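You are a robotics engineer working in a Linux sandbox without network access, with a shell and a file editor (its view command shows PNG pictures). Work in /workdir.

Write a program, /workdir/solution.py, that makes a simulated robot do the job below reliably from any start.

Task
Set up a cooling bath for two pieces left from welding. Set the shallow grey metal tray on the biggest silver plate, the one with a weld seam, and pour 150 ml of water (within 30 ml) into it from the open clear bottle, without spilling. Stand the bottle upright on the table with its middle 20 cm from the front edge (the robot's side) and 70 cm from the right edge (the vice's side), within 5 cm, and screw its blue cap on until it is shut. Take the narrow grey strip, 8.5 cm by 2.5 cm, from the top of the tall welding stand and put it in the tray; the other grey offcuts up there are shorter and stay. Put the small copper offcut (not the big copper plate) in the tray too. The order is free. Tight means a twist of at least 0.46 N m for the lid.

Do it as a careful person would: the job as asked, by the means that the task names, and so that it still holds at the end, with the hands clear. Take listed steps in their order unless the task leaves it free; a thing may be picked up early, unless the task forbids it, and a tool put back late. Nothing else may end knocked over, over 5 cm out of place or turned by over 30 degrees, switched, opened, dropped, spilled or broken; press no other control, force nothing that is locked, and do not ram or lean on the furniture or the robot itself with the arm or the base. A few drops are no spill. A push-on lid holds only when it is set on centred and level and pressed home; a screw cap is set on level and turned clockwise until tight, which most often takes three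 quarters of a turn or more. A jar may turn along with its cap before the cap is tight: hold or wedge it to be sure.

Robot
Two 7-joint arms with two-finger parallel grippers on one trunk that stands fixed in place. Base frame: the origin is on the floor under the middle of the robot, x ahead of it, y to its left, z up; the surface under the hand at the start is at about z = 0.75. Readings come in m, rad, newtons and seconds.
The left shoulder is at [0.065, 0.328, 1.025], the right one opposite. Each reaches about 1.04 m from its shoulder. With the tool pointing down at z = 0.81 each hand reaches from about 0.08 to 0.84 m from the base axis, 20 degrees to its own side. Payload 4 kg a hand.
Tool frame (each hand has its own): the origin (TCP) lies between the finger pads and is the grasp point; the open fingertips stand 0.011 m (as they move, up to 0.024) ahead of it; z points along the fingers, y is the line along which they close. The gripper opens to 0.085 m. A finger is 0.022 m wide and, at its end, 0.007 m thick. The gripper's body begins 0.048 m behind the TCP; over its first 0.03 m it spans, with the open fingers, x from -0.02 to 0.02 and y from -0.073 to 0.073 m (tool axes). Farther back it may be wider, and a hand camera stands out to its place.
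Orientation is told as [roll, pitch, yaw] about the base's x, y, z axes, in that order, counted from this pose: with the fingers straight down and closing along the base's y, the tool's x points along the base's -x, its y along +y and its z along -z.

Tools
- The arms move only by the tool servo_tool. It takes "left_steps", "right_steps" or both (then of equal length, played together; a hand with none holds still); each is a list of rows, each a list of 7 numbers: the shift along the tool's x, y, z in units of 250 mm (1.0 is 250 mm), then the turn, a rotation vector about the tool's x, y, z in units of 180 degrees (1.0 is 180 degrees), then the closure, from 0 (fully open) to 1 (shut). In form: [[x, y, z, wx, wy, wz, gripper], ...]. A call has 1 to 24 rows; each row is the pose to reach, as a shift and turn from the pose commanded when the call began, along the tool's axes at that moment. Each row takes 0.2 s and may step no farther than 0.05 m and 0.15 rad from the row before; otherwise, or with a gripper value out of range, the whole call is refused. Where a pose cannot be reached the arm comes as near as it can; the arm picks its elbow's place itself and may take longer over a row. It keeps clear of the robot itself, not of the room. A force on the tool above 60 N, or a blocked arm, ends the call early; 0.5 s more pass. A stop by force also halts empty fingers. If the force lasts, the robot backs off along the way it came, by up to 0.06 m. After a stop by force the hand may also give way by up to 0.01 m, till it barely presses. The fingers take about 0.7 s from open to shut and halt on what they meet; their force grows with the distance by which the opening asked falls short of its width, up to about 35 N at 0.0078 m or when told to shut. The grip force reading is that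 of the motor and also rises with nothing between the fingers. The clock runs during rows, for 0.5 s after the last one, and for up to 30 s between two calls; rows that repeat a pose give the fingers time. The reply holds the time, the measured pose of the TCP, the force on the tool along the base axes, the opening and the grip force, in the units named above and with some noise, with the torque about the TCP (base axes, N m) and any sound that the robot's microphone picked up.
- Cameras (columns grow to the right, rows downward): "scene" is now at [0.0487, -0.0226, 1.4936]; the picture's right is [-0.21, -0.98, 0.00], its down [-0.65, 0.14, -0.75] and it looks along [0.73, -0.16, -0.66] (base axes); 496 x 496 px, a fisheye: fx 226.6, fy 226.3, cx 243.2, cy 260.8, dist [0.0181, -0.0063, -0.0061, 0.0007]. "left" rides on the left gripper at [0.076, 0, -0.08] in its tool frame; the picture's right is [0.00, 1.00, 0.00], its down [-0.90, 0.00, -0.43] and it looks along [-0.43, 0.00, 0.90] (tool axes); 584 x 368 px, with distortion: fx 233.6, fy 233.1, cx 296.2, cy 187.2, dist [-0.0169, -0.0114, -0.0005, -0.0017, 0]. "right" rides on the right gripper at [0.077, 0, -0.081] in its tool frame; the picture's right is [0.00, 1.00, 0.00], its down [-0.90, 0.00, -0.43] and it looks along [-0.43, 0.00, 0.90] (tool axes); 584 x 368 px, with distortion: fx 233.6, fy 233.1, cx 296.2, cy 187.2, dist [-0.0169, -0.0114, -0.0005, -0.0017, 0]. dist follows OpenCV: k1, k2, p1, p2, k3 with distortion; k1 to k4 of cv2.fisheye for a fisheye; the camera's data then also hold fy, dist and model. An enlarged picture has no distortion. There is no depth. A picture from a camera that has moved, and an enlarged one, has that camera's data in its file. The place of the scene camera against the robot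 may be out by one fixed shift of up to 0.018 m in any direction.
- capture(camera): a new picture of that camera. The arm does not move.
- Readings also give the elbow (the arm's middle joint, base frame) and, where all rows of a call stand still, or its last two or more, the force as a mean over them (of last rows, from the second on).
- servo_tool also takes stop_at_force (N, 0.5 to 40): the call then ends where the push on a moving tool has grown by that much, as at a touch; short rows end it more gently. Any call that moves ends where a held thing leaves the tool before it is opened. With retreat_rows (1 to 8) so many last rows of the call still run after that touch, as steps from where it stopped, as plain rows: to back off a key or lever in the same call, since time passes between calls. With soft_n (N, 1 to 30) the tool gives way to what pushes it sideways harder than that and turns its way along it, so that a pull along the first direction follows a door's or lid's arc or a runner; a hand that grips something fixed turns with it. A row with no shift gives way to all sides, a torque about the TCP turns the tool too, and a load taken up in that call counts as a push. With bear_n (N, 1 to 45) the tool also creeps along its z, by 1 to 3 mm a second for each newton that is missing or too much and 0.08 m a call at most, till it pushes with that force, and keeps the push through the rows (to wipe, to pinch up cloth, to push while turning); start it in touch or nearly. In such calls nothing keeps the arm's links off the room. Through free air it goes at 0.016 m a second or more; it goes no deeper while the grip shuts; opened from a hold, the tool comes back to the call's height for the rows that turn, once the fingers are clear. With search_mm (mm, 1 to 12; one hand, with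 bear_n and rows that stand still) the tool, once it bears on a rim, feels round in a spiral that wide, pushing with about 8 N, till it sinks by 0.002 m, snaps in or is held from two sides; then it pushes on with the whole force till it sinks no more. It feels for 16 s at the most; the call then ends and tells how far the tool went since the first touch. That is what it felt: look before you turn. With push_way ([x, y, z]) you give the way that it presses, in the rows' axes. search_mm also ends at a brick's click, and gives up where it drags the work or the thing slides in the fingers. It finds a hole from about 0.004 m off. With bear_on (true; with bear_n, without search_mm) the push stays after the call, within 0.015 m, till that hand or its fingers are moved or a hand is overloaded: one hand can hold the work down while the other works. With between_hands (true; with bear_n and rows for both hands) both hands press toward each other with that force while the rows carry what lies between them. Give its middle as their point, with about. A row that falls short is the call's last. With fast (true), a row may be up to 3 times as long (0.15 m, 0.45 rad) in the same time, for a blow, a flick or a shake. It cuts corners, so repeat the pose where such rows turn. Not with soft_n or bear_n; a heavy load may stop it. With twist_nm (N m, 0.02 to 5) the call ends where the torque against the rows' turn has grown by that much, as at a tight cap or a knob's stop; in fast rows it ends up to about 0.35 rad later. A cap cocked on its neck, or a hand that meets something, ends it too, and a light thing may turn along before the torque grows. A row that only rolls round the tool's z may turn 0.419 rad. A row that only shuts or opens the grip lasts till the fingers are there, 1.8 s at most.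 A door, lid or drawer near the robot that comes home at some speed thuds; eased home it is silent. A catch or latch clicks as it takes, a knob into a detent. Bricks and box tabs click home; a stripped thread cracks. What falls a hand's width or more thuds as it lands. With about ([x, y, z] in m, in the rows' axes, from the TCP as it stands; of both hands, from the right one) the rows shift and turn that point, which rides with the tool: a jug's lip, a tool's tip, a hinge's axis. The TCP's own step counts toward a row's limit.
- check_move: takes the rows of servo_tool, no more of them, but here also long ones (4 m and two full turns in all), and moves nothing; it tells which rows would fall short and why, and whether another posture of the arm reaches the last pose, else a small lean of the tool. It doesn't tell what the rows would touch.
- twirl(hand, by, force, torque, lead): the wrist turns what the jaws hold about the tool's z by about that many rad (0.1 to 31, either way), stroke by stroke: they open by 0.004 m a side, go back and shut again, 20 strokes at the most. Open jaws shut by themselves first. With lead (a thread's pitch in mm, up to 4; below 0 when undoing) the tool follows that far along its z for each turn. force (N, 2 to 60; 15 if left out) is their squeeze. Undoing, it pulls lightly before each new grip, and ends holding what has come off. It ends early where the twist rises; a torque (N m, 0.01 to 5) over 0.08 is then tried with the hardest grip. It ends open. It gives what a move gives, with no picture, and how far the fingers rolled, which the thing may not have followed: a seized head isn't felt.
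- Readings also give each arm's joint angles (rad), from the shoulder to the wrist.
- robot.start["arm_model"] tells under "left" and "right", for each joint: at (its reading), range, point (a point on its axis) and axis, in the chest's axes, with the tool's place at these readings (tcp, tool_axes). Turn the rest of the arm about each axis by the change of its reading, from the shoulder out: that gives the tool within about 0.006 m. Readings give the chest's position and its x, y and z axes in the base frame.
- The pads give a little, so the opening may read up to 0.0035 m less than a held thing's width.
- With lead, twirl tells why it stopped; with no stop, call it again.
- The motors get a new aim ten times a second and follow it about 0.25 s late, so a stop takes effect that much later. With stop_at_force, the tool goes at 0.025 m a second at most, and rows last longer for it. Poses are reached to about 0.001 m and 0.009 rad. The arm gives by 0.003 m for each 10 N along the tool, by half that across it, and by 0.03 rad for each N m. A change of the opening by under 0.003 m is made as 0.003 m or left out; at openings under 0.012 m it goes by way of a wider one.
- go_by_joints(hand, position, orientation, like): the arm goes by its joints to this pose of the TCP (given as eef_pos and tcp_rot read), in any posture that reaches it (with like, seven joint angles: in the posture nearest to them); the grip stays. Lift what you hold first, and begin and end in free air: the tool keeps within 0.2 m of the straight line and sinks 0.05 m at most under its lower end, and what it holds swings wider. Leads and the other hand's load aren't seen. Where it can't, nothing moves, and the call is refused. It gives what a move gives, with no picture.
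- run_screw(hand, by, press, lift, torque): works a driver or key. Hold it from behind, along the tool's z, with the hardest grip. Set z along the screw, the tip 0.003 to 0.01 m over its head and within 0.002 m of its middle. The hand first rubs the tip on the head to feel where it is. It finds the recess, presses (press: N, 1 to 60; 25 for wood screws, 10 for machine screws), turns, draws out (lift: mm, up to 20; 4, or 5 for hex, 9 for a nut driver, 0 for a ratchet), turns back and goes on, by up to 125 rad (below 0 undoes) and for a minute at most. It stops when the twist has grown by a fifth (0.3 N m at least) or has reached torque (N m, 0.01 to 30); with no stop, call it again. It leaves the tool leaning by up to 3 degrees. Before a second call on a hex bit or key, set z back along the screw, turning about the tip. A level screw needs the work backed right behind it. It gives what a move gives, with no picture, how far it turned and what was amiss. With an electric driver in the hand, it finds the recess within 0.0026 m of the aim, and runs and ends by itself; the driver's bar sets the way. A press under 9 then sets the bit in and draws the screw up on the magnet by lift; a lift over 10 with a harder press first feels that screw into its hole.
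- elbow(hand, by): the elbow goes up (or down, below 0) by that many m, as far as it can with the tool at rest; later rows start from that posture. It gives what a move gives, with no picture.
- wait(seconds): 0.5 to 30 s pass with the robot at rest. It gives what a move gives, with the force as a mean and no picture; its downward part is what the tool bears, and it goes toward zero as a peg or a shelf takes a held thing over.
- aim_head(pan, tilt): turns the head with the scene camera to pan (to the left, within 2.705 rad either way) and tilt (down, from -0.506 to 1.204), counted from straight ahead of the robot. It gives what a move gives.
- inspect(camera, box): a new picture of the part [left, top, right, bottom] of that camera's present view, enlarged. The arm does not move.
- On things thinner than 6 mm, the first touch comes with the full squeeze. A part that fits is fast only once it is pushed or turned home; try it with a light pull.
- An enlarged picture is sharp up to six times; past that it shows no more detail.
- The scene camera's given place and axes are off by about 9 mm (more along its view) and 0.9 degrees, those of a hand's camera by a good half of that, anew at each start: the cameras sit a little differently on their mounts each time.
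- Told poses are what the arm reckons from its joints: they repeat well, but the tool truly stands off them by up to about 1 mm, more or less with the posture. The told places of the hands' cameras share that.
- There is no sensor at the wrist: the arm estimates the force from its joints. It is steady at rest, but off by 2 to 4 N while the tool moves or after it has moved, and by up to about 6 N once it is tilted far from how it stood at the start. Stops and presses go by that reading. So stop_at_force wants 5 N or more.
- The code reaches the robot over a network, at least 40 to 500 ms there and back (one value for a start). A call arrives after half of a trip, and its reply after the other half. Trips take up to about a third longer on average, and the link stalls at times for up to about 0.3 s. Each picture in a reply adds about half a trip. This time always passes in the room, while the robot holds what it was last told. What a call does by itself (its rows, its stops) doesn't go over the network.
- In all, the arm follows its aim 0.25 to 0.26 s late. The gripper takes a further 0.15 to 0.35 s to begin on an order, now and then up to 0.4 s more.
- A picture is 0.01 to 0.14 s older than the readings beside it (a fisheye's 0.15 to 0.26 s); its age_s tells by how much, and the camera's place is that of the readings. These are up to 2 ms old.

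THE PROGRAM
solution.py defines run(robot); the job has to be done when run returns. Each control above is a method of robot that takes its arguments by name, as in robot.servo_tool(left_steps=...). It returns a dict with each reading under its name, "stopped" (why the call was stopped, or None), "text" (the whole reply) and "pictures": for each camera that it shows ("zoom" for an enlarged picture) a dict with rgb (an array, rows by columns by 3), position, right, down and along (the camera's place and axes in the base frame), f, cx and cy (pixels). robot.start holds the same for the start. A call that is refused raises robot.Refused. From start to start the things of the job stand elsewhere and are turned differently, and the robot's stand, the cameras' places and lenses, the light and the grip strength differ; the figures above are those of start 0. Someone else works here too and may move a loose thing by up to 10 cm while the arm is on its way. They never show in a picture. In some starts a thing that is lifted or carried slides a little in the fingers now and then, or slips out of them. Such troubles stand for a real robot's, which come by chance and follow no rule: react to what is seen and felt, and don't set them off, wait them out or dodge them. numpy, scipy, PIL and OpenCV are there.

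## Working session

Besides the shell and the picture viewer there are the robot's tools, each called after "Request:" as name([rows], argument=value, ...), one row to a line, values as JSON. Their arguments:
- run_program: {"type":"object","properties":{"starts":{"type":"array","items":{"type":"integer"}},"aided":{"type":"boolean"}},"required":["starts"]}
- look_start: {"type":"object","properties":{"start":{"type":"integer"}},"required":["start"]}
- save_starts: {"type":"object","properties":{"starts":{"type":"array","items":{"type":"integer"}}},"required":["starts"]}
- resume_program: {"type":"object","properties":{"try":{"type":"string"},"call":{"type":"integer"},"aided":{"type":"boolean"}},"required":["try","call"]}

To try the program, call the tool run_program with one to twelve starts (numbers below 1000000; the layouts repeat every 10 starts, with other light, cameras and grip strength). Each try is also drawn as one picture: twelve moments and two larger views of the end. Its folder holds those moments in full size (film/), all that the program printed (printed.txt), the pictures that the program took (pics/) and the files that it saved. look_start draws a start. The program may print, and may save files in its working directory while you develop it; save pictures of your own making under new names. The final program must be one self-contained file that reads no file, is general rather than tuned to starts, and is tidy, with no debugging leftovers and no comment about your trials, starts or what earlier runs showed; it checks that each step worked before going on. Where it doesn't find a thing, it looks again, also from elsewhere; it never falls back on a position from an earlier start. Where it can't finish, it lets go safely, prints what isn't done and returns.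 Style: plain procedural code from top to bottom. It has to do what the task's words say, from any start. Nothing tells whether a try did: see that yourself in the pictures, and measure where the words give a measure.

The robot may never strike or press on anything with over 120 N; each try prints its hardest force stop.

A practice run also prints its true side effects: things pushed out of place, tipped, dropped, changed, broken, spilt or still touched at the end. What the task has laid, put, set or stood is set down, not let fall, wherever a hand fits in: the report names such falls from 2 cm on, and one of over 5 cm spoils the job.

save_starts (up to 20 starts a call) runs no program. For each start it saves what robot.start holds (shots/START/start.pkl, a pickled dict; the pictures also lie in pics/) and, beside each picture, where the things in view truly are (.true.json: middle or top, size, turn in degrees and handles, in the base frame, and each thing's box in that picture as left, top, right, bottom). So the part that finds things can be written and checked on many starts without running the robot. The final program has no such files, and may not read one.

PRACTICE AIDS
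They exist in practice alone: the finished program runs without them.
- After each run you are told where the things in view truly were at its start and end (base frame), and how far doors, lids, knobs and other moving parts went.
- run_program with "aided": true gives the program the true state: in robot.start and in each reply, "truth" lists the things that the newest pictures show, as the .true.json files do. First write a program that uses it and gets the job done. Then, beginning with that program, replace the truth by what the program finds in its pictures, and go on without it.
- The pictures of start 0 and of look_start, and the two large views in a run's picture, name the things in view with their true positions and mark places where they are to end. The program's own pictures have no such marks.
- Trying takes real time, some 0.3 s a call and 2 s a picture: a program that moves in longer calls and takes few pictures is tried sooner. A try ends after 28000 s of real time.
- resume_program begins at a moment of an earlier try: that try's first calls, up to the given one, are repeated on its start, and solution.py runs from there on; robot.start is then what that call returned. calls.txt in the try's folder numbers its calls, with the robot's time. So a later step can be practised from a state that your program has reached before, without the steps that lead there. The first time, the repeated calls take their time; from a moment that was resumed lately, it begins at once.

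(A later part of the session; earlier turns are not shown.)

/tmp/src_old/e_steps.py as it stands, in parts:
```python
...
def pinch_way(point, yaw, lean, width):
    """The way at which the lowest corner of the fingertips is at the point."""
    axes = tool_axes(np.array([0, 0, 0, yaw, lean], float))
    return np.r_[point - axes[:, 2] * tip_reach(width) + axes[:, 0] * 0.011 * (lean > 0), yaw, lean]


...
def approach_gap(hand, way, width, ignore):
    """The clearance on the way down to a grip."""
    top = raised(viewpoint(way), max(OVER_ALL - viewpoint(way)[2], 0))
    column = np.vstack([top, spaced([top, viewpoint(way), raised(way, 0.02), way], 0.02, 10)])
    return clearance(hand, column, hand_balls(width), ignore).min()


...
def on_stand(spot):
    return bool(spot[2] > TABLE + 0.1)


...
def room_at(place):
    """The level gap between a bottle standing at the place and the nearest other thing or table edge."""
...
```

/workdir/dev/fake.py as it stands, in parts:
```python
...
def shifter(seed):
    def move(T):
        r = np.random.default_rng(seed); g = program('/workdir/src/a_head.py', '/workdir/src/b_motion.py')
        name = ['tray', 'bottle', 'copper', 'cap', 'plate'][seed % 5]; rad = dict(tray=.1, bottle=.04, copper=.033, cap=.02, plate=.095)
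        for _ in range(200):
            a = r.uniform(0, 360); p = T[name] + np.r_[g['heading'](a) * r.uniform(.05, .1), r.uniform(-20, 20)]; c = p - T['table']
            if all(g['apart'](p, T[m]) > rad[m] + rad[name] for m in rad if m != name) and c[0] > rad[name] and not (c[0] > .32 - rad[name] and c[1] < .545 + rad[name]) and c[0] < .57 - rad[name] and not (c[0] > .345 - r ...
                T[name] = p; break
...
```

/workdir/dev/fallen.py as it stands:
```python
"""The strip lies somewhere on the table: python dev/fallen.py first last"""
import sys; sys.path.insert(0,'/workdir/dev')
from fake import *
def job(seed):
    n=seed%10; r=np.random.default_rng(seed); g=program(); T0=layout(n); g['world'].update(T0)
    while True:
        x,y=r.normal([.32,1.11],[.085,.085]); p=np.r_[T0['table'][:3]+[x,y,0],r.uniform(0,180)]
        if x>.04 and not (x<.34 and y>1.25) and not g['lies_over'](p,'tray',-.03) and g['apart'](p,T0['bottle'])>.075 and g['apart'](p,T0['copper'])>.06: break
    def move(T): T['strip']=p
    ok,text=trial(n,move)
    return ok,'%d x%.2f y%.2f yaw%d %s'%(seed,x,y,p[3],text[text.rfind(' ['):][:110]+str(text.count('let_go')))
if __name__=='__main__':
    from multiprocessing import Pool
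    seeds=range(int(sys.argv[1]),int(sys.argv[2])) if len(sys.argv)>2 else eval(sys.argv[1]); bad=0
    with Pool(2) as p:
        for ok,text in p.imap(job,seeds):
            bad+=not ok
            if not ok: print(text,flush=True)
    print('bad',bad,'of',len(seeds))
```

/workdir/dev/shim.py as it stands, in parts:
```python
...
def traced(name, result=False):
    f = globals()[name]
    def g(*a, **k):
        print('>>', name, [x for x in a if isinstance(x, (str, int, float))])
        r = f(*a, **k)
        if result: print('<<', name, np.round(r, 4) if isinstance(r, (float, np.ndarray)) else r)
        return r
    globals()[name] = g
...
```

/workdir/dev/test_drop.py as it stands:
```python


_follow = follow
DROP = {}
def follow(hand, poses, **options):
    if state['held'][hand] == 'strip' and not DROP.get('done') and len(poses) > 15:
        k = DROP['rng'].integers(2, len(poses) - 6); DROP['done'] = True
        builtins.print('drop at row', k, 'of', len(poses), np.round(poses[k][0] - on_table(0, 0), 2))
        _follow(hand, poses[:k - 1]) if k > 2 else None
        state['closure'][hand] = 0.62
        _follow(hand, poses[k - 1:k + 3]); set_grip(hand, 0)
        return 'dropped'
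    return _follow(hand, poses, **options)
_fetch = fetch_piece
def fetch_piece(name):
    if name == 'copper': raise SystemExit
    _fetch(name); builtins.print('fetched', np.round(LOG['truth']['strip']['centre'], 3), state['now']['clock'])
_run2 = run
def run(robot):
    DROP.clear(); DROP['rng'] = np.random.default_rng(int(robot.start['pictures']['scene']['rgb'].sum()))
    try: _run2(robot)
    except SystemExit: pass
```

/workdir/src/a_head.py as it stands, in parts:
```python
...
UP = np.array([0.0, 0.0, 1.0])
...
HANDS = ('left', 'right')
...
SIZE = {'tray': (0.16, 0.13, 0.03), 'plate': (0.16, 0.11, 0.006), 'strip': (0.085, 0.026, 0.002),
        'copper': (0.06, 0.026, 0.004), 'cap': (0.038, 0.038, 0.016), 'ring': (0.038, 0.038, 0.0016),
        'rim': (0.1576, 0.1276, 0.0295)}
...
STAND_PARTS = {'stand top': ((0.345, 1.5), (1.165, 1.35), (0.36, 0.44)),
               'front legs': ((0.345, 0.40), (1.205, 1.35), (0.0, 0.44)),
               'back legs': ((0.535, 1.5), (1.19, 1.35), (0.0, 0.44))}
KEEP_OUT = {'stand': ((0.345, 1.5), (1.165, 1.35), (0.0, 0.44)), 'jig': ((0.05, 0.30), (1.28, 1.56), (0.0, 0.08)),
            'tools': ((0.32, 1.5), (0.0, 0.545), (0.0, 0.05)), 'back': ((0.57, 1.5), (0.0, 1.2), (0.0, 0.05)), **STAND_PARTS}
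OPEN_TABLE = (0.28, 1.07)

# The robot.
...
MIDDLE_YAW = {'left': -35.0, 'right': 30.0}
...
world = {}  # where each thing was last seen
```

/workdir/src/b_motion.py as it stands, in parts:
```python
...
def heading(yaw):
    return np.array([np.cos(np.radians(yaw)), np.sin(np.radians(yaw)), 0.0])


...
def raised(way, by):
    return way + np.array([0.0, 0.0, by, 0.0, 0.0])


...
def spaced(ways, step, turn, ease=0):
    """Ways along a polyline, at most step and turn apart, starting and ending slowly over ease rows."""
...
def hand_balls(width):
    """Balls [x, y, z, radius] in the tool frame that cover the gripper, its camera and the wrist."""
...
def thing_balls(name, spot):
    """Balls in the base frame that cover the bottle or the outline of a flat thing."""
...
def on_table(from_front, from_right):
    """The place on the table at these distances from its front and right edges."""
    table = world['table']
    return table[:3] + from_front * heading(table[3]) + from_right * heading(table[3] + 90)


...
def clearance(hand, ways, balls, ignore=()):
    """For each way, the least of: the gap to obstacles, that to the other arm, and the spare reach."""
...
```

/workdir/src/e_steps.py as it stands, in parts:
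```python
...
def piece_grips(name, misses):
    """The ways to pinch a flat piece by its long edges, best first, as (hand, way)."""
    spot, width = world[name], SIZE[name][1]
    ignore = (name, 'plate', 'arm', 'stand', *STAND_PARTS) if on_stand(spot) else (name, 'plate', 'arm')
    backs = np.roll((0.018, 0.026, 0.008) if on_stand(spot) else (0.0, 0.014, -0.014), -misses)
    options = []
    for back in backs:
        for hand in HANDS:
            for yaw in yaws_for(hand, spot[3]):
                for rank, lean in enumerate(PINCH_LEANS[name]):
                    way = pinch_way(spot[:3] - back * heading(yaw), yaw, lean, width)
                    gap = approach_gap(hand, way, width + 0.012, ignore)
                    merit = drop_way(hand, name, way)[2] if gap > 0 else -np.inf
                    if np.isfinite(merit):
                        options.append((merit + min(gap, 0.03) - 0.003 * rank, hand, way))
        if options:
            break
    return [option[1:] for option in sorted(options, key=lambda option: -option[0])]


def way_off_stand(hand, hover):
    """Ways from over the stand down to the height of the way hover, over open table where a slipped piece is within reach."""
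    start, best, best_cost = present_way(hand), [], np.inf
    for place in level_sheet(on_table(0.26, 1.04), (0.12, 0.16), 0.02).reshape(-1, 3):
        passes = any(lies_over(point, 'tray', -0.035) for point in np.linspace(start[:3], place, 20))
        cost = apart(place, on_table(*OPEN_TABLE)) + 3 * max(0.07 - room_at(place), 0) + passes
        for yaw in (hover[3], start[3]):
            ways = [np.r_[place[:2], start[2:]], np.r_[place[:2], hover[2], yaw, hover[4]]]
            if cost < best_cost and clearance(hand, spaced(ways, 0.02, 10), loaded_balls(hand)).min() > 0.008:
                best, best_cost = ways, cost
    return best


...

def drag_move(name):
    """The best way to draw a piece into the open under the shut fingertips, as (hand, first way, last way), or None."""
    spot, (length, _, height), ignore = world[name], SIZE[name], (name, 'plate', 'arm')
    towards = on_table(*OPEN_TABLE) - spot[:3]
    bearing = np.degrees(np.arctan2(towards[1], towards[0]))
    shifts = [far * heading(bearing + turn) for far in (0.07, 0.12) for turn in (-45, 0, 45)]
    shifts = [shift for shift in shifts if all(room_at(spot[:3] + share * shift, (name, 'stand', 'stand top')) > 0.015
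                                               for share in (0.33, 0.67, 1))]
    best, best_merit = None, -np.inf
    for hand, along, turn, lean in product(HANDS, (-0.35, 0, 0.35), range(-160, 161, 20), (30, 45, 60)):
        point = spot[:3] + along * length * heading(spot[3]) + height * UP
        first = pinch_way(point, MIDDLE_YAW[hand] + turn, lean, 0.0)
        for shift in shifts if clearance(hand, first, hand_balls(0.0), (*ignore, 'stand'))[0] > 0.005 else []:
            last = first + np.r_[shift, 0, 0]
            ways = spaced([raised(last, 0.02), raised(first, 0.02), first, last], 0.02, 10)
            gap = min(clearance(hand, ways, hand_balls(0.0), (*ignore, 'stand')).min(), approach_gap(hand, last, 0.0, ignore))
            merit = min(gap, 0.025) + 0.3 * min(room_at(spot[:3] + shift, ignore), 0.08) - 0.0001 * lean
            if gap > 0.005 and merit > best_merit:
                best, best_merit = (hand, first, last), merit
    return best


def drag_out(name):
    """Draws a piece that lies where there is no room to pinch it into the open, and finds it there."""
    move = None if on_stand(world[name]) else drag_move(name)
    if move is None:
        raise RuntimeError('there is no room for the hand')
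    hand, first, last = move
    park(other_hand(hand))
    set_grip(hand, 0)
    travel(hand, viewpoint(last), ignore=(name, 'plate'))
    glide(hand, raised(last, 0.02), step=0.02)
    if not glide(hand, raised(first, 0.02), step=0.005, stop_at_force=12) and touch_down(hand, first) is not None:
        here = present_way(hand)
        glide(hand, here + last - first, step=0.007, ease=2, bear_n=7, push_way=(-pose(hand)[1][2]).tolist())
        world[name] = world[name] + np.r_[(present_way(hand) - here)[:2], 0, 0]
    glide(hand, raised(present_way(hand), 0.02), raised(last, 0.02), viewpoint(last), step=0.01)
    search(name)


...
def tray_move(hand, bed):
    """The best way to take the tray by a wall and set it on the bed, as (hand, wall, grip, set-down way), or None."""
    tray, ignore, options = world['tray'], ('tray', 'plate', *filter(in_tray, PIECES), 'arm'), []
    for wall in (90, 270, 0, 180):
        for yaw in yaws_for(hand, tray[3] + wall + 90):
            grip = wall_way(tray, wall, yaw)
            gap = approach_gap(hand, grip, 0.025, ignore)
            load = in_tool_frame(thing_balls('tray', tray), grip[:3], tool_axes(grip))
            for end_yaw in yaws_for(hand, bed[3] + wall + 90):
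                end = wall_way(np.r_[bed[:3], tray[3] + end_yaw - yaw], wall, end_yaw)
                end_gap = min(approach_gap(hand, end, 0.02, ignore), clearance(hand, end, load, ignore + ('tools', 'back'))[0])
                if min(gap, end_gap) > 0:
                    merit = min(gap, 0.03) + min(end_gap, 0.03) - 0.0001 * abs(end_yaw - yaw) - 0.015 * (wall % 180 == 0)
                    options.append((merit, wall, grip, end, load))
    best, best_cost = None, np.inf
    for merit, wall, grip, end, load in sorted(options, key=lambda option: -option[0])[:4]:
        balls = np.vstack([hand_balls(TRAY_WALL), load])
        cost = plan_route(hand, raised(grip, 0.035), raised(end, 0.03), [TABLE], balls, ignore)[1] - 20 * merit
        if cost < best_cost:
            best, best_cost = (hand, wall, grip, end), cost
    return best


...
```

```bash
cd /workdir; export OMP_NUM_THREADS=1; python - <<'EOF'
def sub(p,a,b):
    s=open(p).read(); assert s.count(a)==1,(p,a,s.count(a)); open(p,'w').write(s.replace(a,b))
sub('src/a_head.py',"""'back': ((0.57, 1.5), (0.0, 1.2), (0.0, 0.05)), **STAND_PARTS}""","""'back': ((0.57, 1.5), (0.0, 1.2), (0.0, 0.05)),
            'coupons': ((0.35, 0.57), (0.865, 1.067), (0.0, 0.001)), **STAND_PARTS}""")
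E='src/e_steps.py'
sub(E,"if on_stand(spot) else (name, 'plate', 'arm')\n","if on_stand(spot) else (name, 'plate', 'coupons', 'arm')\n")
sub(E,"ignore + ('tools', 'back'))","ignore + ('tools', 'back', 'coupons'))")
s=open(E).read()
a=s.index("def drag_move(name):"); b=s.index("def drag_out(name):")
s=s[:a]+'''def drag_shifts(name):
    """The straight shifts that bring a piece into the most room without its meeting anything, as (room, shift)."""
    spot, balls, options = world[name], thing_balls(name, world[name])[::2], []
    for far, yaw in product((0.05, 0.08, 0.12, 0.16), range(0, 360, 20)):
        shift = far * heading(yaw)
        passed = product(balls, np.linspace(0.025, far, 6))
        if all(room_at(ball[:3] + part * heading(yaw), (name, 'stand', 'stand top')) > ball[3] + 0.003 for ball, part in passed):
            options.append((min(room_at(spot[:3] + shift, (name,)), 0.09), shift))
    return sorted(options, key=lambda option: -option[0])[:8]


def drag_move(name):
    """The best way to draw a piece into the open under the shut fingertips, as (hand, first way, last way), or None."""
    spot, (length, _, height), ignore = world[name], SIZE[name], (name, 'plate', 'arm')
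    shifts, balls = drag_shifts(name), hand_balls(0.0)
    best, best_merit = None, -np.inf
    for hand, along, turn, lean in product(HANDS, (-0.35, 0, 0.35), range(-160, 161, 20), (30, 45, 60)):
        point = spot[:3] + along * length * heading(spot[3]) + height * UP
        first = pinch_way(point, MIDDLE_YAW[hand] + turn, lean, 0.0)
        for room, shift in shifts if clearance(hand, first, balls, (*ignore, 'stand'))[0] > 0.005 else []:
            last = first + np.r_[shift, 0, 0]
            ways = spaced([raised(last, 0.02), raised(first, 0.02), first, last], 0.02, 10)
            gap = min(clearance(hand, ways, balls, (*ignore, 'stand')).min(), approach_gap(hand, last, 0.0, ignore))
            merit = min(gap, 0.025) + 0.3 * room - 0.0001 * lean
            if gap > 0.005 and merit > best_merit:
                best, best_merit = (hand, first, last), merit
    return best


'''+s[b:]
open(E,'w').write(s)
sub('src/a_head.py',"OPEN_TABLE = (0.28, 1.07)\n","")
sub(E,"on_table(*OPEN_TABLE)","on_table(0.27, 1.07)")
EOF
time python dev/fallen.py 0 100; python dev/fake.py | tail -1
```

```text
6 x0.41 y1.26 yaw66  ['Not done: putting the strip in the tray (there is no room for the hand).']3
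16 x0.41 y1.26 yaw3  ['Not done: putting the strip in the tray (there is no room for the hand).']3
21 x0.35 y1.24 yaw127  ['Not done: putting the strip in the tray (there is no room for the hand).']3
49 x0.37 y1.23 yaw70  ['Not done: putting the strip in the tray (there is no room for the hand).']3
63 x0.38 y1.31 yaw35  ['Not done: putting the strip in the tray (there is no room for the hand).']3
76 x0.36 y1.20 yaw55  ['Not done: putting the strip in the tray (there is no room for the hand).']3
90 x0.47 y1.07 yaw93  ['Not done: putting the strip in the tray (there is no room for the hand).']3
bad 7 of 100
bad 0 of 10
real	3m8.621s
user	6m10.208s
sys	0m0.572s
```

```bash
cd /workdir; sed -i 's/integers(2, len(poses) - 6)/integers(3, 7)/' dev/test_drop.py; sed -i "s/    if name == 'copper': raise SystemExit/    if name == 'copper' and in_tray('strip'): raise SystemExit/" dev/test_drop.py; cat >> dev/test_drop.py <<'EOF'
def pour(): raise SystemExit
traced('drag_out')
EOF
cat src/*.py dev/shim.py dev/test_drop.py > solution.py; python -m py_compile solution.py
```

```text
(no output)
```

Request:
run_program(starts=[70,71,72,73,74,75,76,77], aided=true)

```text
start 70: the program ran to its end; ended at 536 s after 175 calls; force stops 0; side effects: run off strip is still touched; picture: runs/028_start70/film.png
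truly, at the start (base frame, m): sample tray middle [0.374, 0.015, 0.765], turned -153.0 degrees; welded sample plate middle [0.542, -0.24, 0.753], turned -111.0 degrees; water bottle middle [0.356, -0.188, 0.859], turned 102.0 degrees; welding table middle [0.947, -0.126, 0.375], turned -90.0 degrees; run-off strip middle [0.622, 0.297, 1.161], turned -90.0 degrees; copper offcut middle [0.233, -0.048, 0.752], turned -21.0 degrees; stainless shim middle [0.617, 0.375, 1.161], turned -76.0 degrees; air valve middle [0.44, 0.441, 0.814], turned to 0.0 degrees (shut 0.0, open 90.0); steel offcut middle [0.715, 0.307, 1.162], turned -86.0 degrees; lid middle [0.42, -0.32, 0.758], turned -90.0 degrees; jig lever middle [0.33, 0.551, 0.819], turned to 0.0 degrees (shut 0.0, open 90.0); steel offcut middle [0.775, 0.314, 1.161], turned -88.0 degrees; scouring pad middle [0.56, -0.39, 0.761]
truly, at the end (base frame, m): sample tray middle [0.541, -0.236, 0.771], turned -111.0 degrees; welded sample plate middle [0.542, -0.24, 0.753], turned -111.0 degrees; water bottle middle [0.356, -0.188, 0.859], turned 102.0 degrees; welding table middle [0.947, -0.126, 0.375], turned -90.0 degrees; run-off strip middle [0.077, -0.116, 0.741], turned -96.0 degrees; copper offcut middle [0.521, -0.229, 0.762], turned -21.0 degrees; stainless shim middle [0.617, 0.375, 1.161], turned -76.0 degrees; air valve middle [0.44, 0.441, 0.814], turned to 0.0 degrees (shut 0.0, open 90.0); jig lever middle [0.33, 0.551, 0.819], turned to 0.0 degrees (shut 0.0, open 90.0); steel offcut middle [0.715, 0.307, 1.162], turned -86.0 degrees; marker pen middle [0.54, -0.57, 0.759], turned -75.0 degrees; lid middle [0.42, -0.32, 0.758], turned -90.0 degrees; scouring pad middle [0.56, -0.39, 0.761];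 steel offcut middle [0.775, 0.314, 1.161], turned -88.0 degrees; steel block middle [0.66, -0.39, 0.775], turned -85.0 degrees
truly, parts that move: air valve turns from 0 (shut) to 90 (open) degrees: 0 at the start, 0 to 0 on the way, 0 at the end; jig lever turns from 0 (shut) to 90 (open) degrees: 0 at the start, 0 to 0 on the way, 0 at the end; vice screw handle turns from 0 (shut) to 2448 (open) degrees: 0 at the start, 0 to 0 on the way, 0 at the end; vice jaw slides from 0 (shut) to 34 (open) mm: 0 at the start, 0 to 0 on the way, 0 at the end; locating dowel slides from 0 (shut) to 12 (open) mm: 0 at the start, 0 to 0 on the way, 0 at the end
drop at row 4 of 23 [0.33 1.12 0.49]
TROUBLE RuntimeError: the strip is not to be seen
fetched [ 0.077 -0.116  0.741] 294.5
TROUBLE RuntimeError: the strip is not to be seen
fetched [ 0.077 -0.116  0.741] 429.4
TROUBLE RuntimeError: the strip is not to be seen
fetched [ 0.077 -0.116  0.741] 536.2

start 71: the program ran to its end; ended at 545 s after 178 calls; force stops 0; side effects: run off strip on the floor; picture: runs/028_start71/film.png
truly, at the start (base frame, m): sample tray middle [0.331, 0.083, 0.765], turned 64.0 degrees; welded sample plate middle [0.695, -0.24, 0.753], turned 89.0 degrees; water bottle middle [0.39, -0.207, 0.859], turned -127.0 degrees; welding table middle [0.997, -0.126, 0.375], turned -90.0 degrees; run-off strip middle [0.672, 0.297, 1.161], turned -90.0 degrees; copper offcut middle [0.282, -0.067, 0.752], turned -12.0 degrees; stainless shim middle [0.667, 0.375, 1.161], turned -76.0 degrees; air valve middle [0.49, 0.441, 0.814], turned to 0.0 degrees (shut 0.0, open 90.0); jig lever middle [0.38, 0.551, 0.819], turned to 0.0 degrees (shut 0.0, open 90.0); lid middle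 [0.47, -0.32, 0.758], turned -90.0 degrees; steel offcut middle [0.765, 0.307, 1.162], turned -86.0 degrees; scouring pad middle [0.61, -0.39, 0.761]
truly, at the end (base frame, m): sample tray middle [0.699, -0.239, 0.771], turned 90.0 degrees; welded sample plate middle [0.695, -0.24, 0.753], turned 89.0 degrees; water bottle middle [0.39, -0.207, 0.859], turned -127.0 degrees; welding table middle [0.997, -0.126, 0.375], turned -90.0 degrees; copper offcut middle [0.679, -0.239, 0.762], turned -1.0 degrees; stainless shim middle [0.667, 0.375, 1.161], turned -76.0 degrees; air valve middle [0.49, 0.441, 0.814], turned to 0.0 degrees (shut 0.0, open 90.0); jig lever middle [0.38, 0.551, 0.819], turned to 0.0 degrees (shut 0.0, open 90.0); lid middle [0.47, -0.32, 0.758], turned -90.0 degrees; marker pen middle [0.59, -0.57, 0.759], turned -75.0 degrees; steel offcut middle [0.765, 0.307, 1.162], turned -86.0 degrees; scouring pad middle [0.61, -0.39, 0.761]
truly, parts that move: air valve turns from 0 (shut) to 90 (open) degrees: 0 at the start, 0 to 0 on the way, 0 at the end; jig lever turns from 0 (shut) to 90 (open) degrees: 0 at the start, 0 to 0 on the way, 0 at the end; vice screw handle turns from 0 (shut) to 2448 (open) degrees: 0 at the start, 0 to 0 on the way, 0 at the end; vice jaw slides from 0 (shut) to 34 (open) mm: 0 at the start, 0 to 0 on the way, 0 at the end
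drop at row 5 of 23 [0.29 1.11 0.49]
TROUBLE RuntimeError: the strip is not to be seen
fetched [0.59  0.055 0.001] 285.3
TROUBLE RuntimeError: the strip is not to be seen
fetched [0.59  0.055 0.001] 426.2
TROUBLE RuntimeError: the strip is not to be seen
fetched [0.59  0.055 0.001] 545.3

start 72: the program ran to its end; ended at 161 s after 76 calls; force stops 0; side effects: none; picture: runs/028_start72/film.png
truly, at the start (base frame, m): sample tray middle [0.373, 0.271, 0.765], turned 2.0 degrees; welded sample plate middle [0.564, -0.179, 0.753], turned -3.0 degrees; water bottle middle [0.344, 0.033, 0.859], turned 4.0 degrees; welding table middle [0.947, -0.076, 0.375], turned -90.0 degrees; run-off strip middle [0.622, 0.347, 1.161], turned -90.0 degrees; copper offcut middle [0.319, -0.071, 0.752], turned -34.0 degrees; stainless shim middle [0.617, 0.425, 1.161], turned -76.0 degrees; steel offcut middle [0.715, 0.357, 1.162], turned -86.0 degrees; air valve middle [0.44, 0.491, 0.814], turned to 0.0 degrees (shut 0.0, open 90.0); lid middle [0.42, -0.27, 0.758], turned -90.0 degrees; steel offcut middle [0.775, 0.364, 1.161], turned -88.0 degrees; jig lever middle [0.33, 0.601, 0.819], turned to 0.0 degrees (shut 0.0, open 90.0); scouring pad middle [0.56, -0.34, 0.761]; marker pen middle [0.54, -0.52, 0.759], turned -75.0 degrees
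truly, at the end (base frame, m): sample tray middle [0.373, 0.271, 0.765], turned 2.0 degrees; welded sample plate middle [0.564, -0.179, 0.753], turned -3.0 degrees; water bottle middle [0.344, 0.033, 0.859], turned 4.0 degrees; welding table middle [0.947, -0.076, 0.375], turned -90.0 degrees; run-off strip middle [0.372, 0.295, 0.755], turned -90.0 degrees; copper offcut middle [0.319, -0.071, 0.752], turned -34.0 degrees; air valve middle [0.44, 0.491, 0.814], turned to 0.0 degrees (shut 0.0, open 90.0); 3 mm test coupon middle [0.6, 0.185, 0.751], turned -89.0 degrees; 3 mm test coupon middle [0.6, 0.115, 0.751], turned -93.0 degrees; jig lever middle [0.33, 0.601, 0.819], turned to 0.0 degrees (shut 0.0, open 90.0); 3 mm test coupon middle [0.6, 0.045, 0.751], turned -88.0 degrees; 1.5 mm test coupon middle [0.715, 0.185, 0.751], turned -92.0 degrees; marker pen middle [0.54, -0.52, 0.759], turned -75.0 degrees; 1.5 mm test coupon middle [0.715, 0.115, 0.751], turned -87.0 degrees; lid middle [0.42, -0.27, 0.758], turned -90.0 degrees; stainless shim middle [0.617, 0.425, 1.161], turned -76.0 degrees
truly, parts that move: air valve turns from 0 (shut) to 90 (open) degrees: 0 at the start, 0 to 0 on the way, 0 at the end; jig lever turns from 0 (shut) to 90 (open) degrees: 0 at the start, 0 to 0 on the way, 0 at the end; vice screw handle turns from 0 (shut) to 2448 (open) degrees: 0 at the start, 0 to 0 on the way, 0 at the end; vice jaw slides from 0 (shut) to 34 (open) mm: 0 at the start, 0 to 0 on the way, 0 at the end
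drop at row 6 of 27 [0.31 1.06 0.49]
fetched [0.372 0.295 0.755] 159.6

start 73: the program ran to its end; ended at 564 s after 174 calls; force stops 0; side effects: none; picture: runs/028_start73/film.png
truly, at the start (base frame, m): sample tray middle [0.284, 0.214, 0.765], turned -165.0 degrees; welded sample plate middle [0.649, -0.229, 0.753], turned 155.0 degrees; water bottle middle [0.408, -0.153, 0.859], turned 16.0 degrees; welding table middle [0.947, -0.176, 0.375], turned -90.0 degrees; run-off strip middle [0.622, 0.247, 1.161], turned -90.0 degrees; copper offcut middle [0.428, 0.072, 0.752], turned 59.0 degrees; stainless shim middle [0.617, 0.325, 1.161], turned -76.0 degrees; air valve middle [0.44, 0.391, 0.814], turned to 0.0 degrees (shut 0.0, open 90.0); steel offcut middle [0.715, 0.257, 1.162], turned -86.0 degrees; jig lever middle [0.33, 0.501, 0.819], turned to 0.0 degrees (shut 0.0, open 90.0); lid middle [0.42, -0.37, 0.758], turned -90.0 degrees; steel offcut middle [0.775, 0.264, 1.161], turned -88.0 degrees; scouring pad middle [0.56, -0.44, 0.761]
truly, at the end (base frame, m): sample tray middle [0.65, -0.227, 0.771], turned 154.0 degrees; welded sample plate middle [0.649, -0.229, 0.753], turned 155.0 degrees; water bottle middle [0.408, -0.153, 0.859], turned 16.0 degrees; welding table middle [0.947, -0.176, 0.375], turned -90.0 degrees; run-off strip middle [0.238, -0.098, 0.211], turned 99.0 degrees; copper offcut middle [0.678, -0.238, 0.762], turned -26.0 degrees; stainless shim middle [0.617, 0.325, 1.161], turned -76.0 degrees; air valve middle [0.44, 0.391, 0.814], turned to 0.0 degrees (shut 0.0, open 90.0); jig lever middle [0.33, 0.501, 0.819], turned to 0.0 degrees (shut 0.0, open 90.0); lid middle [0.42,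 -0.37, 0.758], turned -90.0 degrees; steel offcut middle [0.715, 0.257, 1.162], turned -86.0 degrees; scouring pad middle [0.56, -0.44, 0.761]; marker pen middle [0.54, -0.62, 0.759], turned -75.0 degrees; steel block middle [0.66, -0.44, 0.775], turned -85.0 degrees; steel offcut middle [0.775, 0.264, 1.161], turned -88.0 degrees
truly, parts that move: air valve turns from 0 (shut) to 90 (open) degrees: 0 at the start, 0 to 0 on the way, 0 at the end; jig lever turns from 0 (shut) to 90 (open) degrees: 0 at the start, 0 to 0 on the way, 0 at the end; vice screw handle turns from 0 (shut) to 2448 (open) degrees: 0 at the start, 0 to 0 on the way, 0 at the end; vice jaw slides from 0 (shut) to 34 (open) mm: 0 at the start, 0 to 0 on the way, 0 at the end
drop at row 5 of 27 [0.31 1.1  0.49]
TROUBLE RuntimeError: the strip is not to be seen
fetched [ 0.238 -0.098  0.211] 306.5
TROUBLE RuntimeError: the strip is not to be seen
fetched [ 0.238 -0.098  0.211] 452.7
TROUBLE RuntimeError: the strip is not to be seen
fetched [ 0.238 -0.098  0.211] 564.1

start 74: the program ran to its end; ended at 162 s after 76 calls; force stops 0; side effects: none; picture: runs/028_start74/film.png
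truly, at the start (base frame, m): sample tray middle [0.271, 0.131, 0.765], turned 52.0 degrees; welded sample plate middle [0.673, -0.181, 0.753], turned 100.0 degrees; water bottle middle [0.243, -0.073, 0.859], turned 21.0 degrees; welding table middle [0.947, -0.126, 0.375], turned -90.0 degrees; run-off strip middle [0.622, 0.297, 1.161], turned -90.0 degrees; copper offcut middle [0.357, -0.322, 0.752], turned 9.0 degrees; stainless shim middle [0.617, 0.375, 1.161], turned -76.0 degrees; air valve middle [0.44, 0.441, 0.814], turned to 0.0 degrees (shut 0.0, open 90.0); steel offcut middle [0.715, 0.307, 1.162], turned -86.0 degrees; lid middle [0.42, -0.32, 0.758], turned -90.0 degrees; jig lever middle [0.33, 0.551, 0.819], turned to 0.0 degrees (shut 0.0, open 90.0); steel offcut middle [0.775, 0.314, 1.161], turned -88.0 degrees; scouring pad middle [0.56, -0.39, 0.761]
truly, at the end (base frame, m): sample tray middle [0.271, 0.131, 0.765], turned 52.0 degrees; welded sample plate middle [0.673, -0.181, 0.753], turned 100.0 degrees; water bottle middle [0.243, -0.073, 0.859], turned 21.0 degrees; welding table middle [0.947, -0.126, 0.375], turned -90.0 degrees; run-off strip middle [0.254, 0.146, 0.755], turned -38.0 degrees; copper offcut middle [0.357, -0.322, 0.752], turned 9.0 degrees; 3 mm test coupon middle [0.6, 0.135, 0.751], turned -89.0 degrees; 3 mm test coupon middle [0.6, 0.065, 0.751], turned -93.0 degrees; marker pen middle [0.54, -0.57, 0.759], turned -75.0 degrees; lid middle [0.42, -0.32, 0.758], turned -90.0 degrees; 3 mm test coupon middle [0.6, -0.005, 0.751], turned -88.0 degrees; scouring pad middle [0.56, -0.39, 0.761]; steel block middle [0.66, -0.39, 0.775], turned -85.0 degrees
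truly, parts that move: air valve turns from 0 (shut) to 90 (open) degrees: 0 at the start, 0 to 0 on the way, 0 at the end; jig lever turns from 0 (shut) to 90 (open) degrees: 0 at the start, 0 to 0 on the way, 0 at the end; vice screw handle turns from 0 (shut) to 2448 (open) degrees: 0 at the start, 0 to 0 on the way, 0 at the end; vice jaw slides from 0 (shut) to 34 (open) mm: 0 at the start, 0 to 0 on the way, 0 at the end
drop at row 3 of 23 [0.35 1.14 0.49]
fetched [0.254 0.146 0.755] 161.1

start 75: the program ran to its end; ended at 548 s after 174 calls; force stops 0; side effects: none; picture: runs/028_start75/film.png
truly, at the start (base frame, m): sample tray middle [0.287, 0.083, 0.765], turned 152.0 degrees; welded sample plate middle [0.652, -0.192, 0.753], turned 84.0 degrees; water bottle middle [0.459, -0.098, 0.859], turned -99.0 degrees; welding table middle [0.947, -0.176, 0.375], turned -90.0 degrees; run-off strip middle [0.622, 0.247, 1.161], turned -90.0 degrees; copper offcut middle [0.231, -0.152, 0.752], turned 24.0 degrees; stainless shim middle [0.617, 0.325, 1.161], turned -76.0 degrees; air valve middle [0.44, 0.391, 0.814], turned to 0.0 degrees (shut 0.0, open 90.0); steel offcut middle [0.715, 0.257, 1.162], turned -86.0 degrees; jig lever middle [0.33, 0.501, 0.819], turned to 0.0 degrees (shut 0.0, open 90.0); lid middle [0.42, -0.37, 0.758], turned -90.0 degrees; steel offcut middle [0.775, 0.264, 1.161], turned -88.0 degrees; scouring pad middle [0.56, -0.44, 0.761]
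truly, at the end (base frame, m): sample tray middle [0.651, -0.194, 0.771], turned 84.0 degrees; welded sample plate middle [0.652, -0.192, 0.753], turned 84.0 degrees; water bottle middle [0.459, -0.098, 0.859], turned -99.0 degrees; welding table middle [0.947, -0.176, 0.375], turned -90.0 degrees; run-off strip middle [0.531, 0.466, 0.751], turned 20.0 degrees; copper offcut middle [0.629, -0.191, 0.762], turned -6.0 degrees; stainless shim middle [0.617, 0.325, 1.161], turned -76.0 degrees; air valve middle [0.439, 0.391, 0.814], turned to 1.1 degrees (shut 0.0, open 90.0); jig lever middle [0.33, 0.501, 0.819], turned to 0.0 degrees (shut 0.0, open 90.0); lid middle [0.42, -0.37, 0.758], turned -90.0 degrees; steel offcut middle [0.715, 0.257, 1.162], turned -86.0 degrees; scouring pad middle [0.56, -0.44, 0.761]; marker pen middle [0.54, -0.62, 0.759], turned -75.0 degrees; steel block middle [0.66, -0.44, 0.775], turned -85.0 degrees; steel offcut middle [0.775, 0.264, 1.161], turned -88.0 degrees
truly, parts that move: air valve turns from 0 (shut) to 90 (open) degrees: 0 at the start, 0 to 1.1 on the way, 1.1 at the end; jig lever turns from 0 (shut) to 90 (open) degrees: 0 at the start, 0 to 0 on the way, 0 at the end; vice screw handle turns from 0 (shut) to 2448 (open) degrees: 0 at the start, 0 to 0 on the way, 0 at the end; vice jaw slides from 0 (shut) to 34 (open) mm: 0 at the start, 0 to 0 on the way, 0 at the end
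drop at row 4 of 23 [0.32 1.13 0.49]
TROUBLE RuntimeError: the strip is not to be seen
fetched [0.531 0.466 0.751] 293.9
TROUBLE RuntimeError: the strip is not to be seen
fetched [0.531 0.466 0.751] 441.0
TROUBLE RuntimeError: the strip is not to be seen
fetched [0.531 0.466 0.751] 548.1

start 76: the program ran to its end; ended at 273 s after 138 calls; force stops 0; side effects: copper offcut was let fall 4 cm into its place; picture: runs/028_start76/film.png
truly, at the start (base frame, m): sample tray middle [0.425, 0.283, 0.765], turned 17.0 degrees; welded sample plate middle [0.651, -0.136, 0.753], turned 83.0 degrees; water bottle middle [0.452, -0.023, 0.859], turned 168.0 degrees; welding table middle [0.947, -0.076, 0.375], turned -90.0 degrees; run-off strip middle [0.622, 0.347, 1.161], turned -90.0 degrees; copper offcut middle [0.263, -0.108, 0.752], turned -178.0 degrees; stainless shim middle [0.617, 0.425, 1.161], turned -76.0 degrees; steel offcut middle [0.715, 0.357, 1.162], turned -86.0 degrees; air valve middle [0.44, 0.491, 0.814], turned to 0.0 degrees (shut 0.0, open 90.0); lid middle [0.42, -0.27, 0.758], turned -90.0 degrees; steel offcut middle [0.775, 0.364, 1.161], turned -88.0 degrees; jig lever middle [0.33, 0.601, 0.819], turned to 0.0 degrees (shut 0.0, open 90.0); scouring pad middle [0.56, -0.34, 0.761]; marker pen middle [0.54, -0.52, 0.759], turned -75.0 degrees
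truly, at the end (base frame, m): sample tray middle [0.654, -0.136, 0.771], turned -98.0 degrees; welded sample plate middle [0.651, -0.136, 0.753], turned 82.0 degrees; water bottle middle [0.452, -0.023, 0.859], turned 168.0 degrees; welding table middle [0.947, -0.076, 0.375], turned -90.0 degrees; run-off strip middle [0.274, 0.366, 0.751], turned 102.0 degrees; copper offcut middle [0.643, -0.149, 0.762], turned 92.0 degrees; stainless shim middle [0.617, 0.425, 1.161], turned -76.0 degrees; air valve middle [0.44, 0.491, 0.814], turned to 0.0 degrees (shut 0.0, open 90.0); steel offcut middle [0.715, 0.357, 1.162], turned -86.0 degrees; marker pen middle [0.54, -0.52, 0.759], turned -75.0 degrees; jig lever middle [0.33, 0.601, 0.819], turned to 0.0 degrees (shut 0.0, open 90.0); lid middle [0.42, -0.27, 0.758], turned -90.0 degrees; scouring pad middle [0.56, -0.34, 0.761]; steel offcut middle [0.775, 0.364, 1.161], turned -88.0 degrees; vice screw handle middle [0.534, -0.779, 0.816], turned to 0.0 degrees (shut 0.0, open 2448.0); vice jaw middle [0.603, -0.76, 0.822], slid to 0.0 (shut 0.0, open 0.034)
truly, parts that move: air valve turns from 0 (shut) to 90 (open) degrees: 0 at the start, 0 to 0 on the way, 0 at the end; jig lever turns from 0 (shut) to 90 (open) degrees: 0 at the start, 0 to 0 on the way, 0 at the end; vice screw handle turns from 0 (shut) to 2448 (open) degrees: 0 at the start, 0 to 0 on the way, 0 at the end; vice jaw slides from 0 (shut) to 34 (open) mm: 0 at the start, 0 to 0 on the way, 0 at the end
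drop at row 5 of 21 [0.36 1.1  0.46]
TROUBLE RuntimeError: the right hand has no free way
fetched [0.274 0.366 0.751] 211.4
TROUBLE RuntimeError: the right hand has no free way
fetched [0.274 0.366 0.751] 263.5
TROUBLE RuntimeError: the right hand has no free way
fetched [0.274 0.366 0.751] 272.7

start 77: the program ran to its end; ended at 569 s after 180 calls; force stops 0; side effects: run off strip on the floor; picture: runs/028_start77/film.png
truly, at the start (base frame, m): sample tray middle [0.39, 0.253, 0.765], turned -31.0 degrees; welded sample plate middle [0.609, -0.144, 0.753], turned 29.0 degrees; water bottle middle [0.442, -0.023, 0.859], turned -8.0 degrees; welding table middle [0.997, -0.126, 0.375], turned -90.0 degrees; run-off strip middle [0.672, 0.297, 1.161], turned -90.0 degrees; copper offcut middle [0.276, -0.237, 0.752], turned -54.0 degrees; stainless shim middle [0.667, 0.375, 1.161], turned -76.0 degrees; air valve middle [0.49, 0.441, 0.814], turned to 0.0 degrees (shut 0.0, open 90.0); jig lever middle [0.38, 0.551, 0.819], turned to 0.0 degrees (shut 0.0, open 90.0); lid middle [0.47, -0.32, 0.758], turned -90.0 degrees; steel offcut middle [0.765, 0.307, 1.162], turned -86.0 degrees; scouring pad middle [0.61, -0.39, 0.761]
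truly, at the end (base frame, m): sample tray middle [0.611, -0.142, 0.771], turned 30.0 degrees; welded sample plate middle [0.609, -0.144, 0.753], turned 29.0 degrees; water bottle middle [0.442, -0.023, 0.859], turned -8.0 degrees; welding table middle [0.997, -0.126, 0.375], turned -90.0 degrees; copper offcut middle [0.587, -0.156, 0.762], turned 29.0 degrees; stainless shim middle [0.667, 0.375, 1.161], turned -76.0 degrees; air valve middle [0.49, 0.441, 0.814], turned to 0.0 degrees (shut 0.0, open 90.0); jig lever middle [0.38, 0.551, 0.819], turned to 0.0 degrees (shut 0.0, open 90.0); lid middle [0.47, -0.32, 0.758], turned -90.0 degrees; marker pen middle [0.59, -0.57, 0.759], turned -75.0 degrees; steel offcut middle [0.765, 0.307, 1.162], turned -86.0 degrees; scouring pad middle [0.61, -0.39, 0.761]
truly, parts that move: air valve turns from 0 (shut) to 90 (open) degrees: 0 at the start, 0 to 0 on the way, 0 at the end; jig lever turns from 0 (shut) to 90 (open) degrees: 0 at the start, 0 to 0 on the way, 0 at the end; vice screw handle turns from 0 (shut) to 2448 (open) degrees: 0 at the start, 0 to 0 on the way, 0 at the end; vice jaw slides from 0 (shut) to 34 (open) mm: 0 at the start, 0 to 0 on the way, 0 at the end
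drop at row 6 of 24 [0.28 1.08 0.49]
TROUBLE RuntimeError: the strip is not to be seen
fetched [0.107 0.172 0.001] 300.4
TROUBLE RuntimeError: the strip is not to be seen
fetched [0.107 0.172 0.001] 459.8
TROUBLE RuntimeError: the strip is not to be seen
fetched [0.107 0.172 0.001] 569.0
```

```bash
cd /workdir && ls && ls dev src && wc -l src/*.py && cat dev/build.sh && ls runs | tail -30
```

```text
__pycache__
dev
pics
runs
shots
solution.py
src
start0
dev:
arms.py
base.py
build.sh
cam.py
e1.py
ev.sh
fake.py
fake_extra.py
fallen.py
kin.py
lg.py
mont.py
p2.py
p3.py
p4.py
proto.py
replay.py
shim.py
slides.py
test_drop.py
test_pinch.py
test_place.py
test_repick.py
test_spill.py
vconfirm.py
vend.py
vfind.py
vlevel.py
vmap.py
vml.py
voff.py
vring.py
vstand.py
vt.py

src:
a_head.py
b_motion.py
c_camera.py
d_find.py
e_steps.py
   70 src/a_head.py
  418 src/b_motion.py
  109 src/c_camera.py
  339 src/d_find.py
  926 src/e_steps.py
 1862 total
#!/bin/sh
cd /workdir
case "$1" in
 log) cat src/*.py dev/shim.py > solution.py;;
 final) cat src/*.py > solution.py;;
esac
python -m py_compile solution.py
025_start433
025_start544
025_start655
025_start766
025_start877
025_start988
026_start2001
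026_start2112
026_start2223
026_start2334
026_start2445
026_start2556
026_start2667
026_start27183
026_start2778
026_start2889
026_start2990
026_start31415
027_start60
027_start61
027_start62
027_start64
028_start70
028_start71
028_start72
028_start73
028_start74
028_start75
028_start76
028_start77
```

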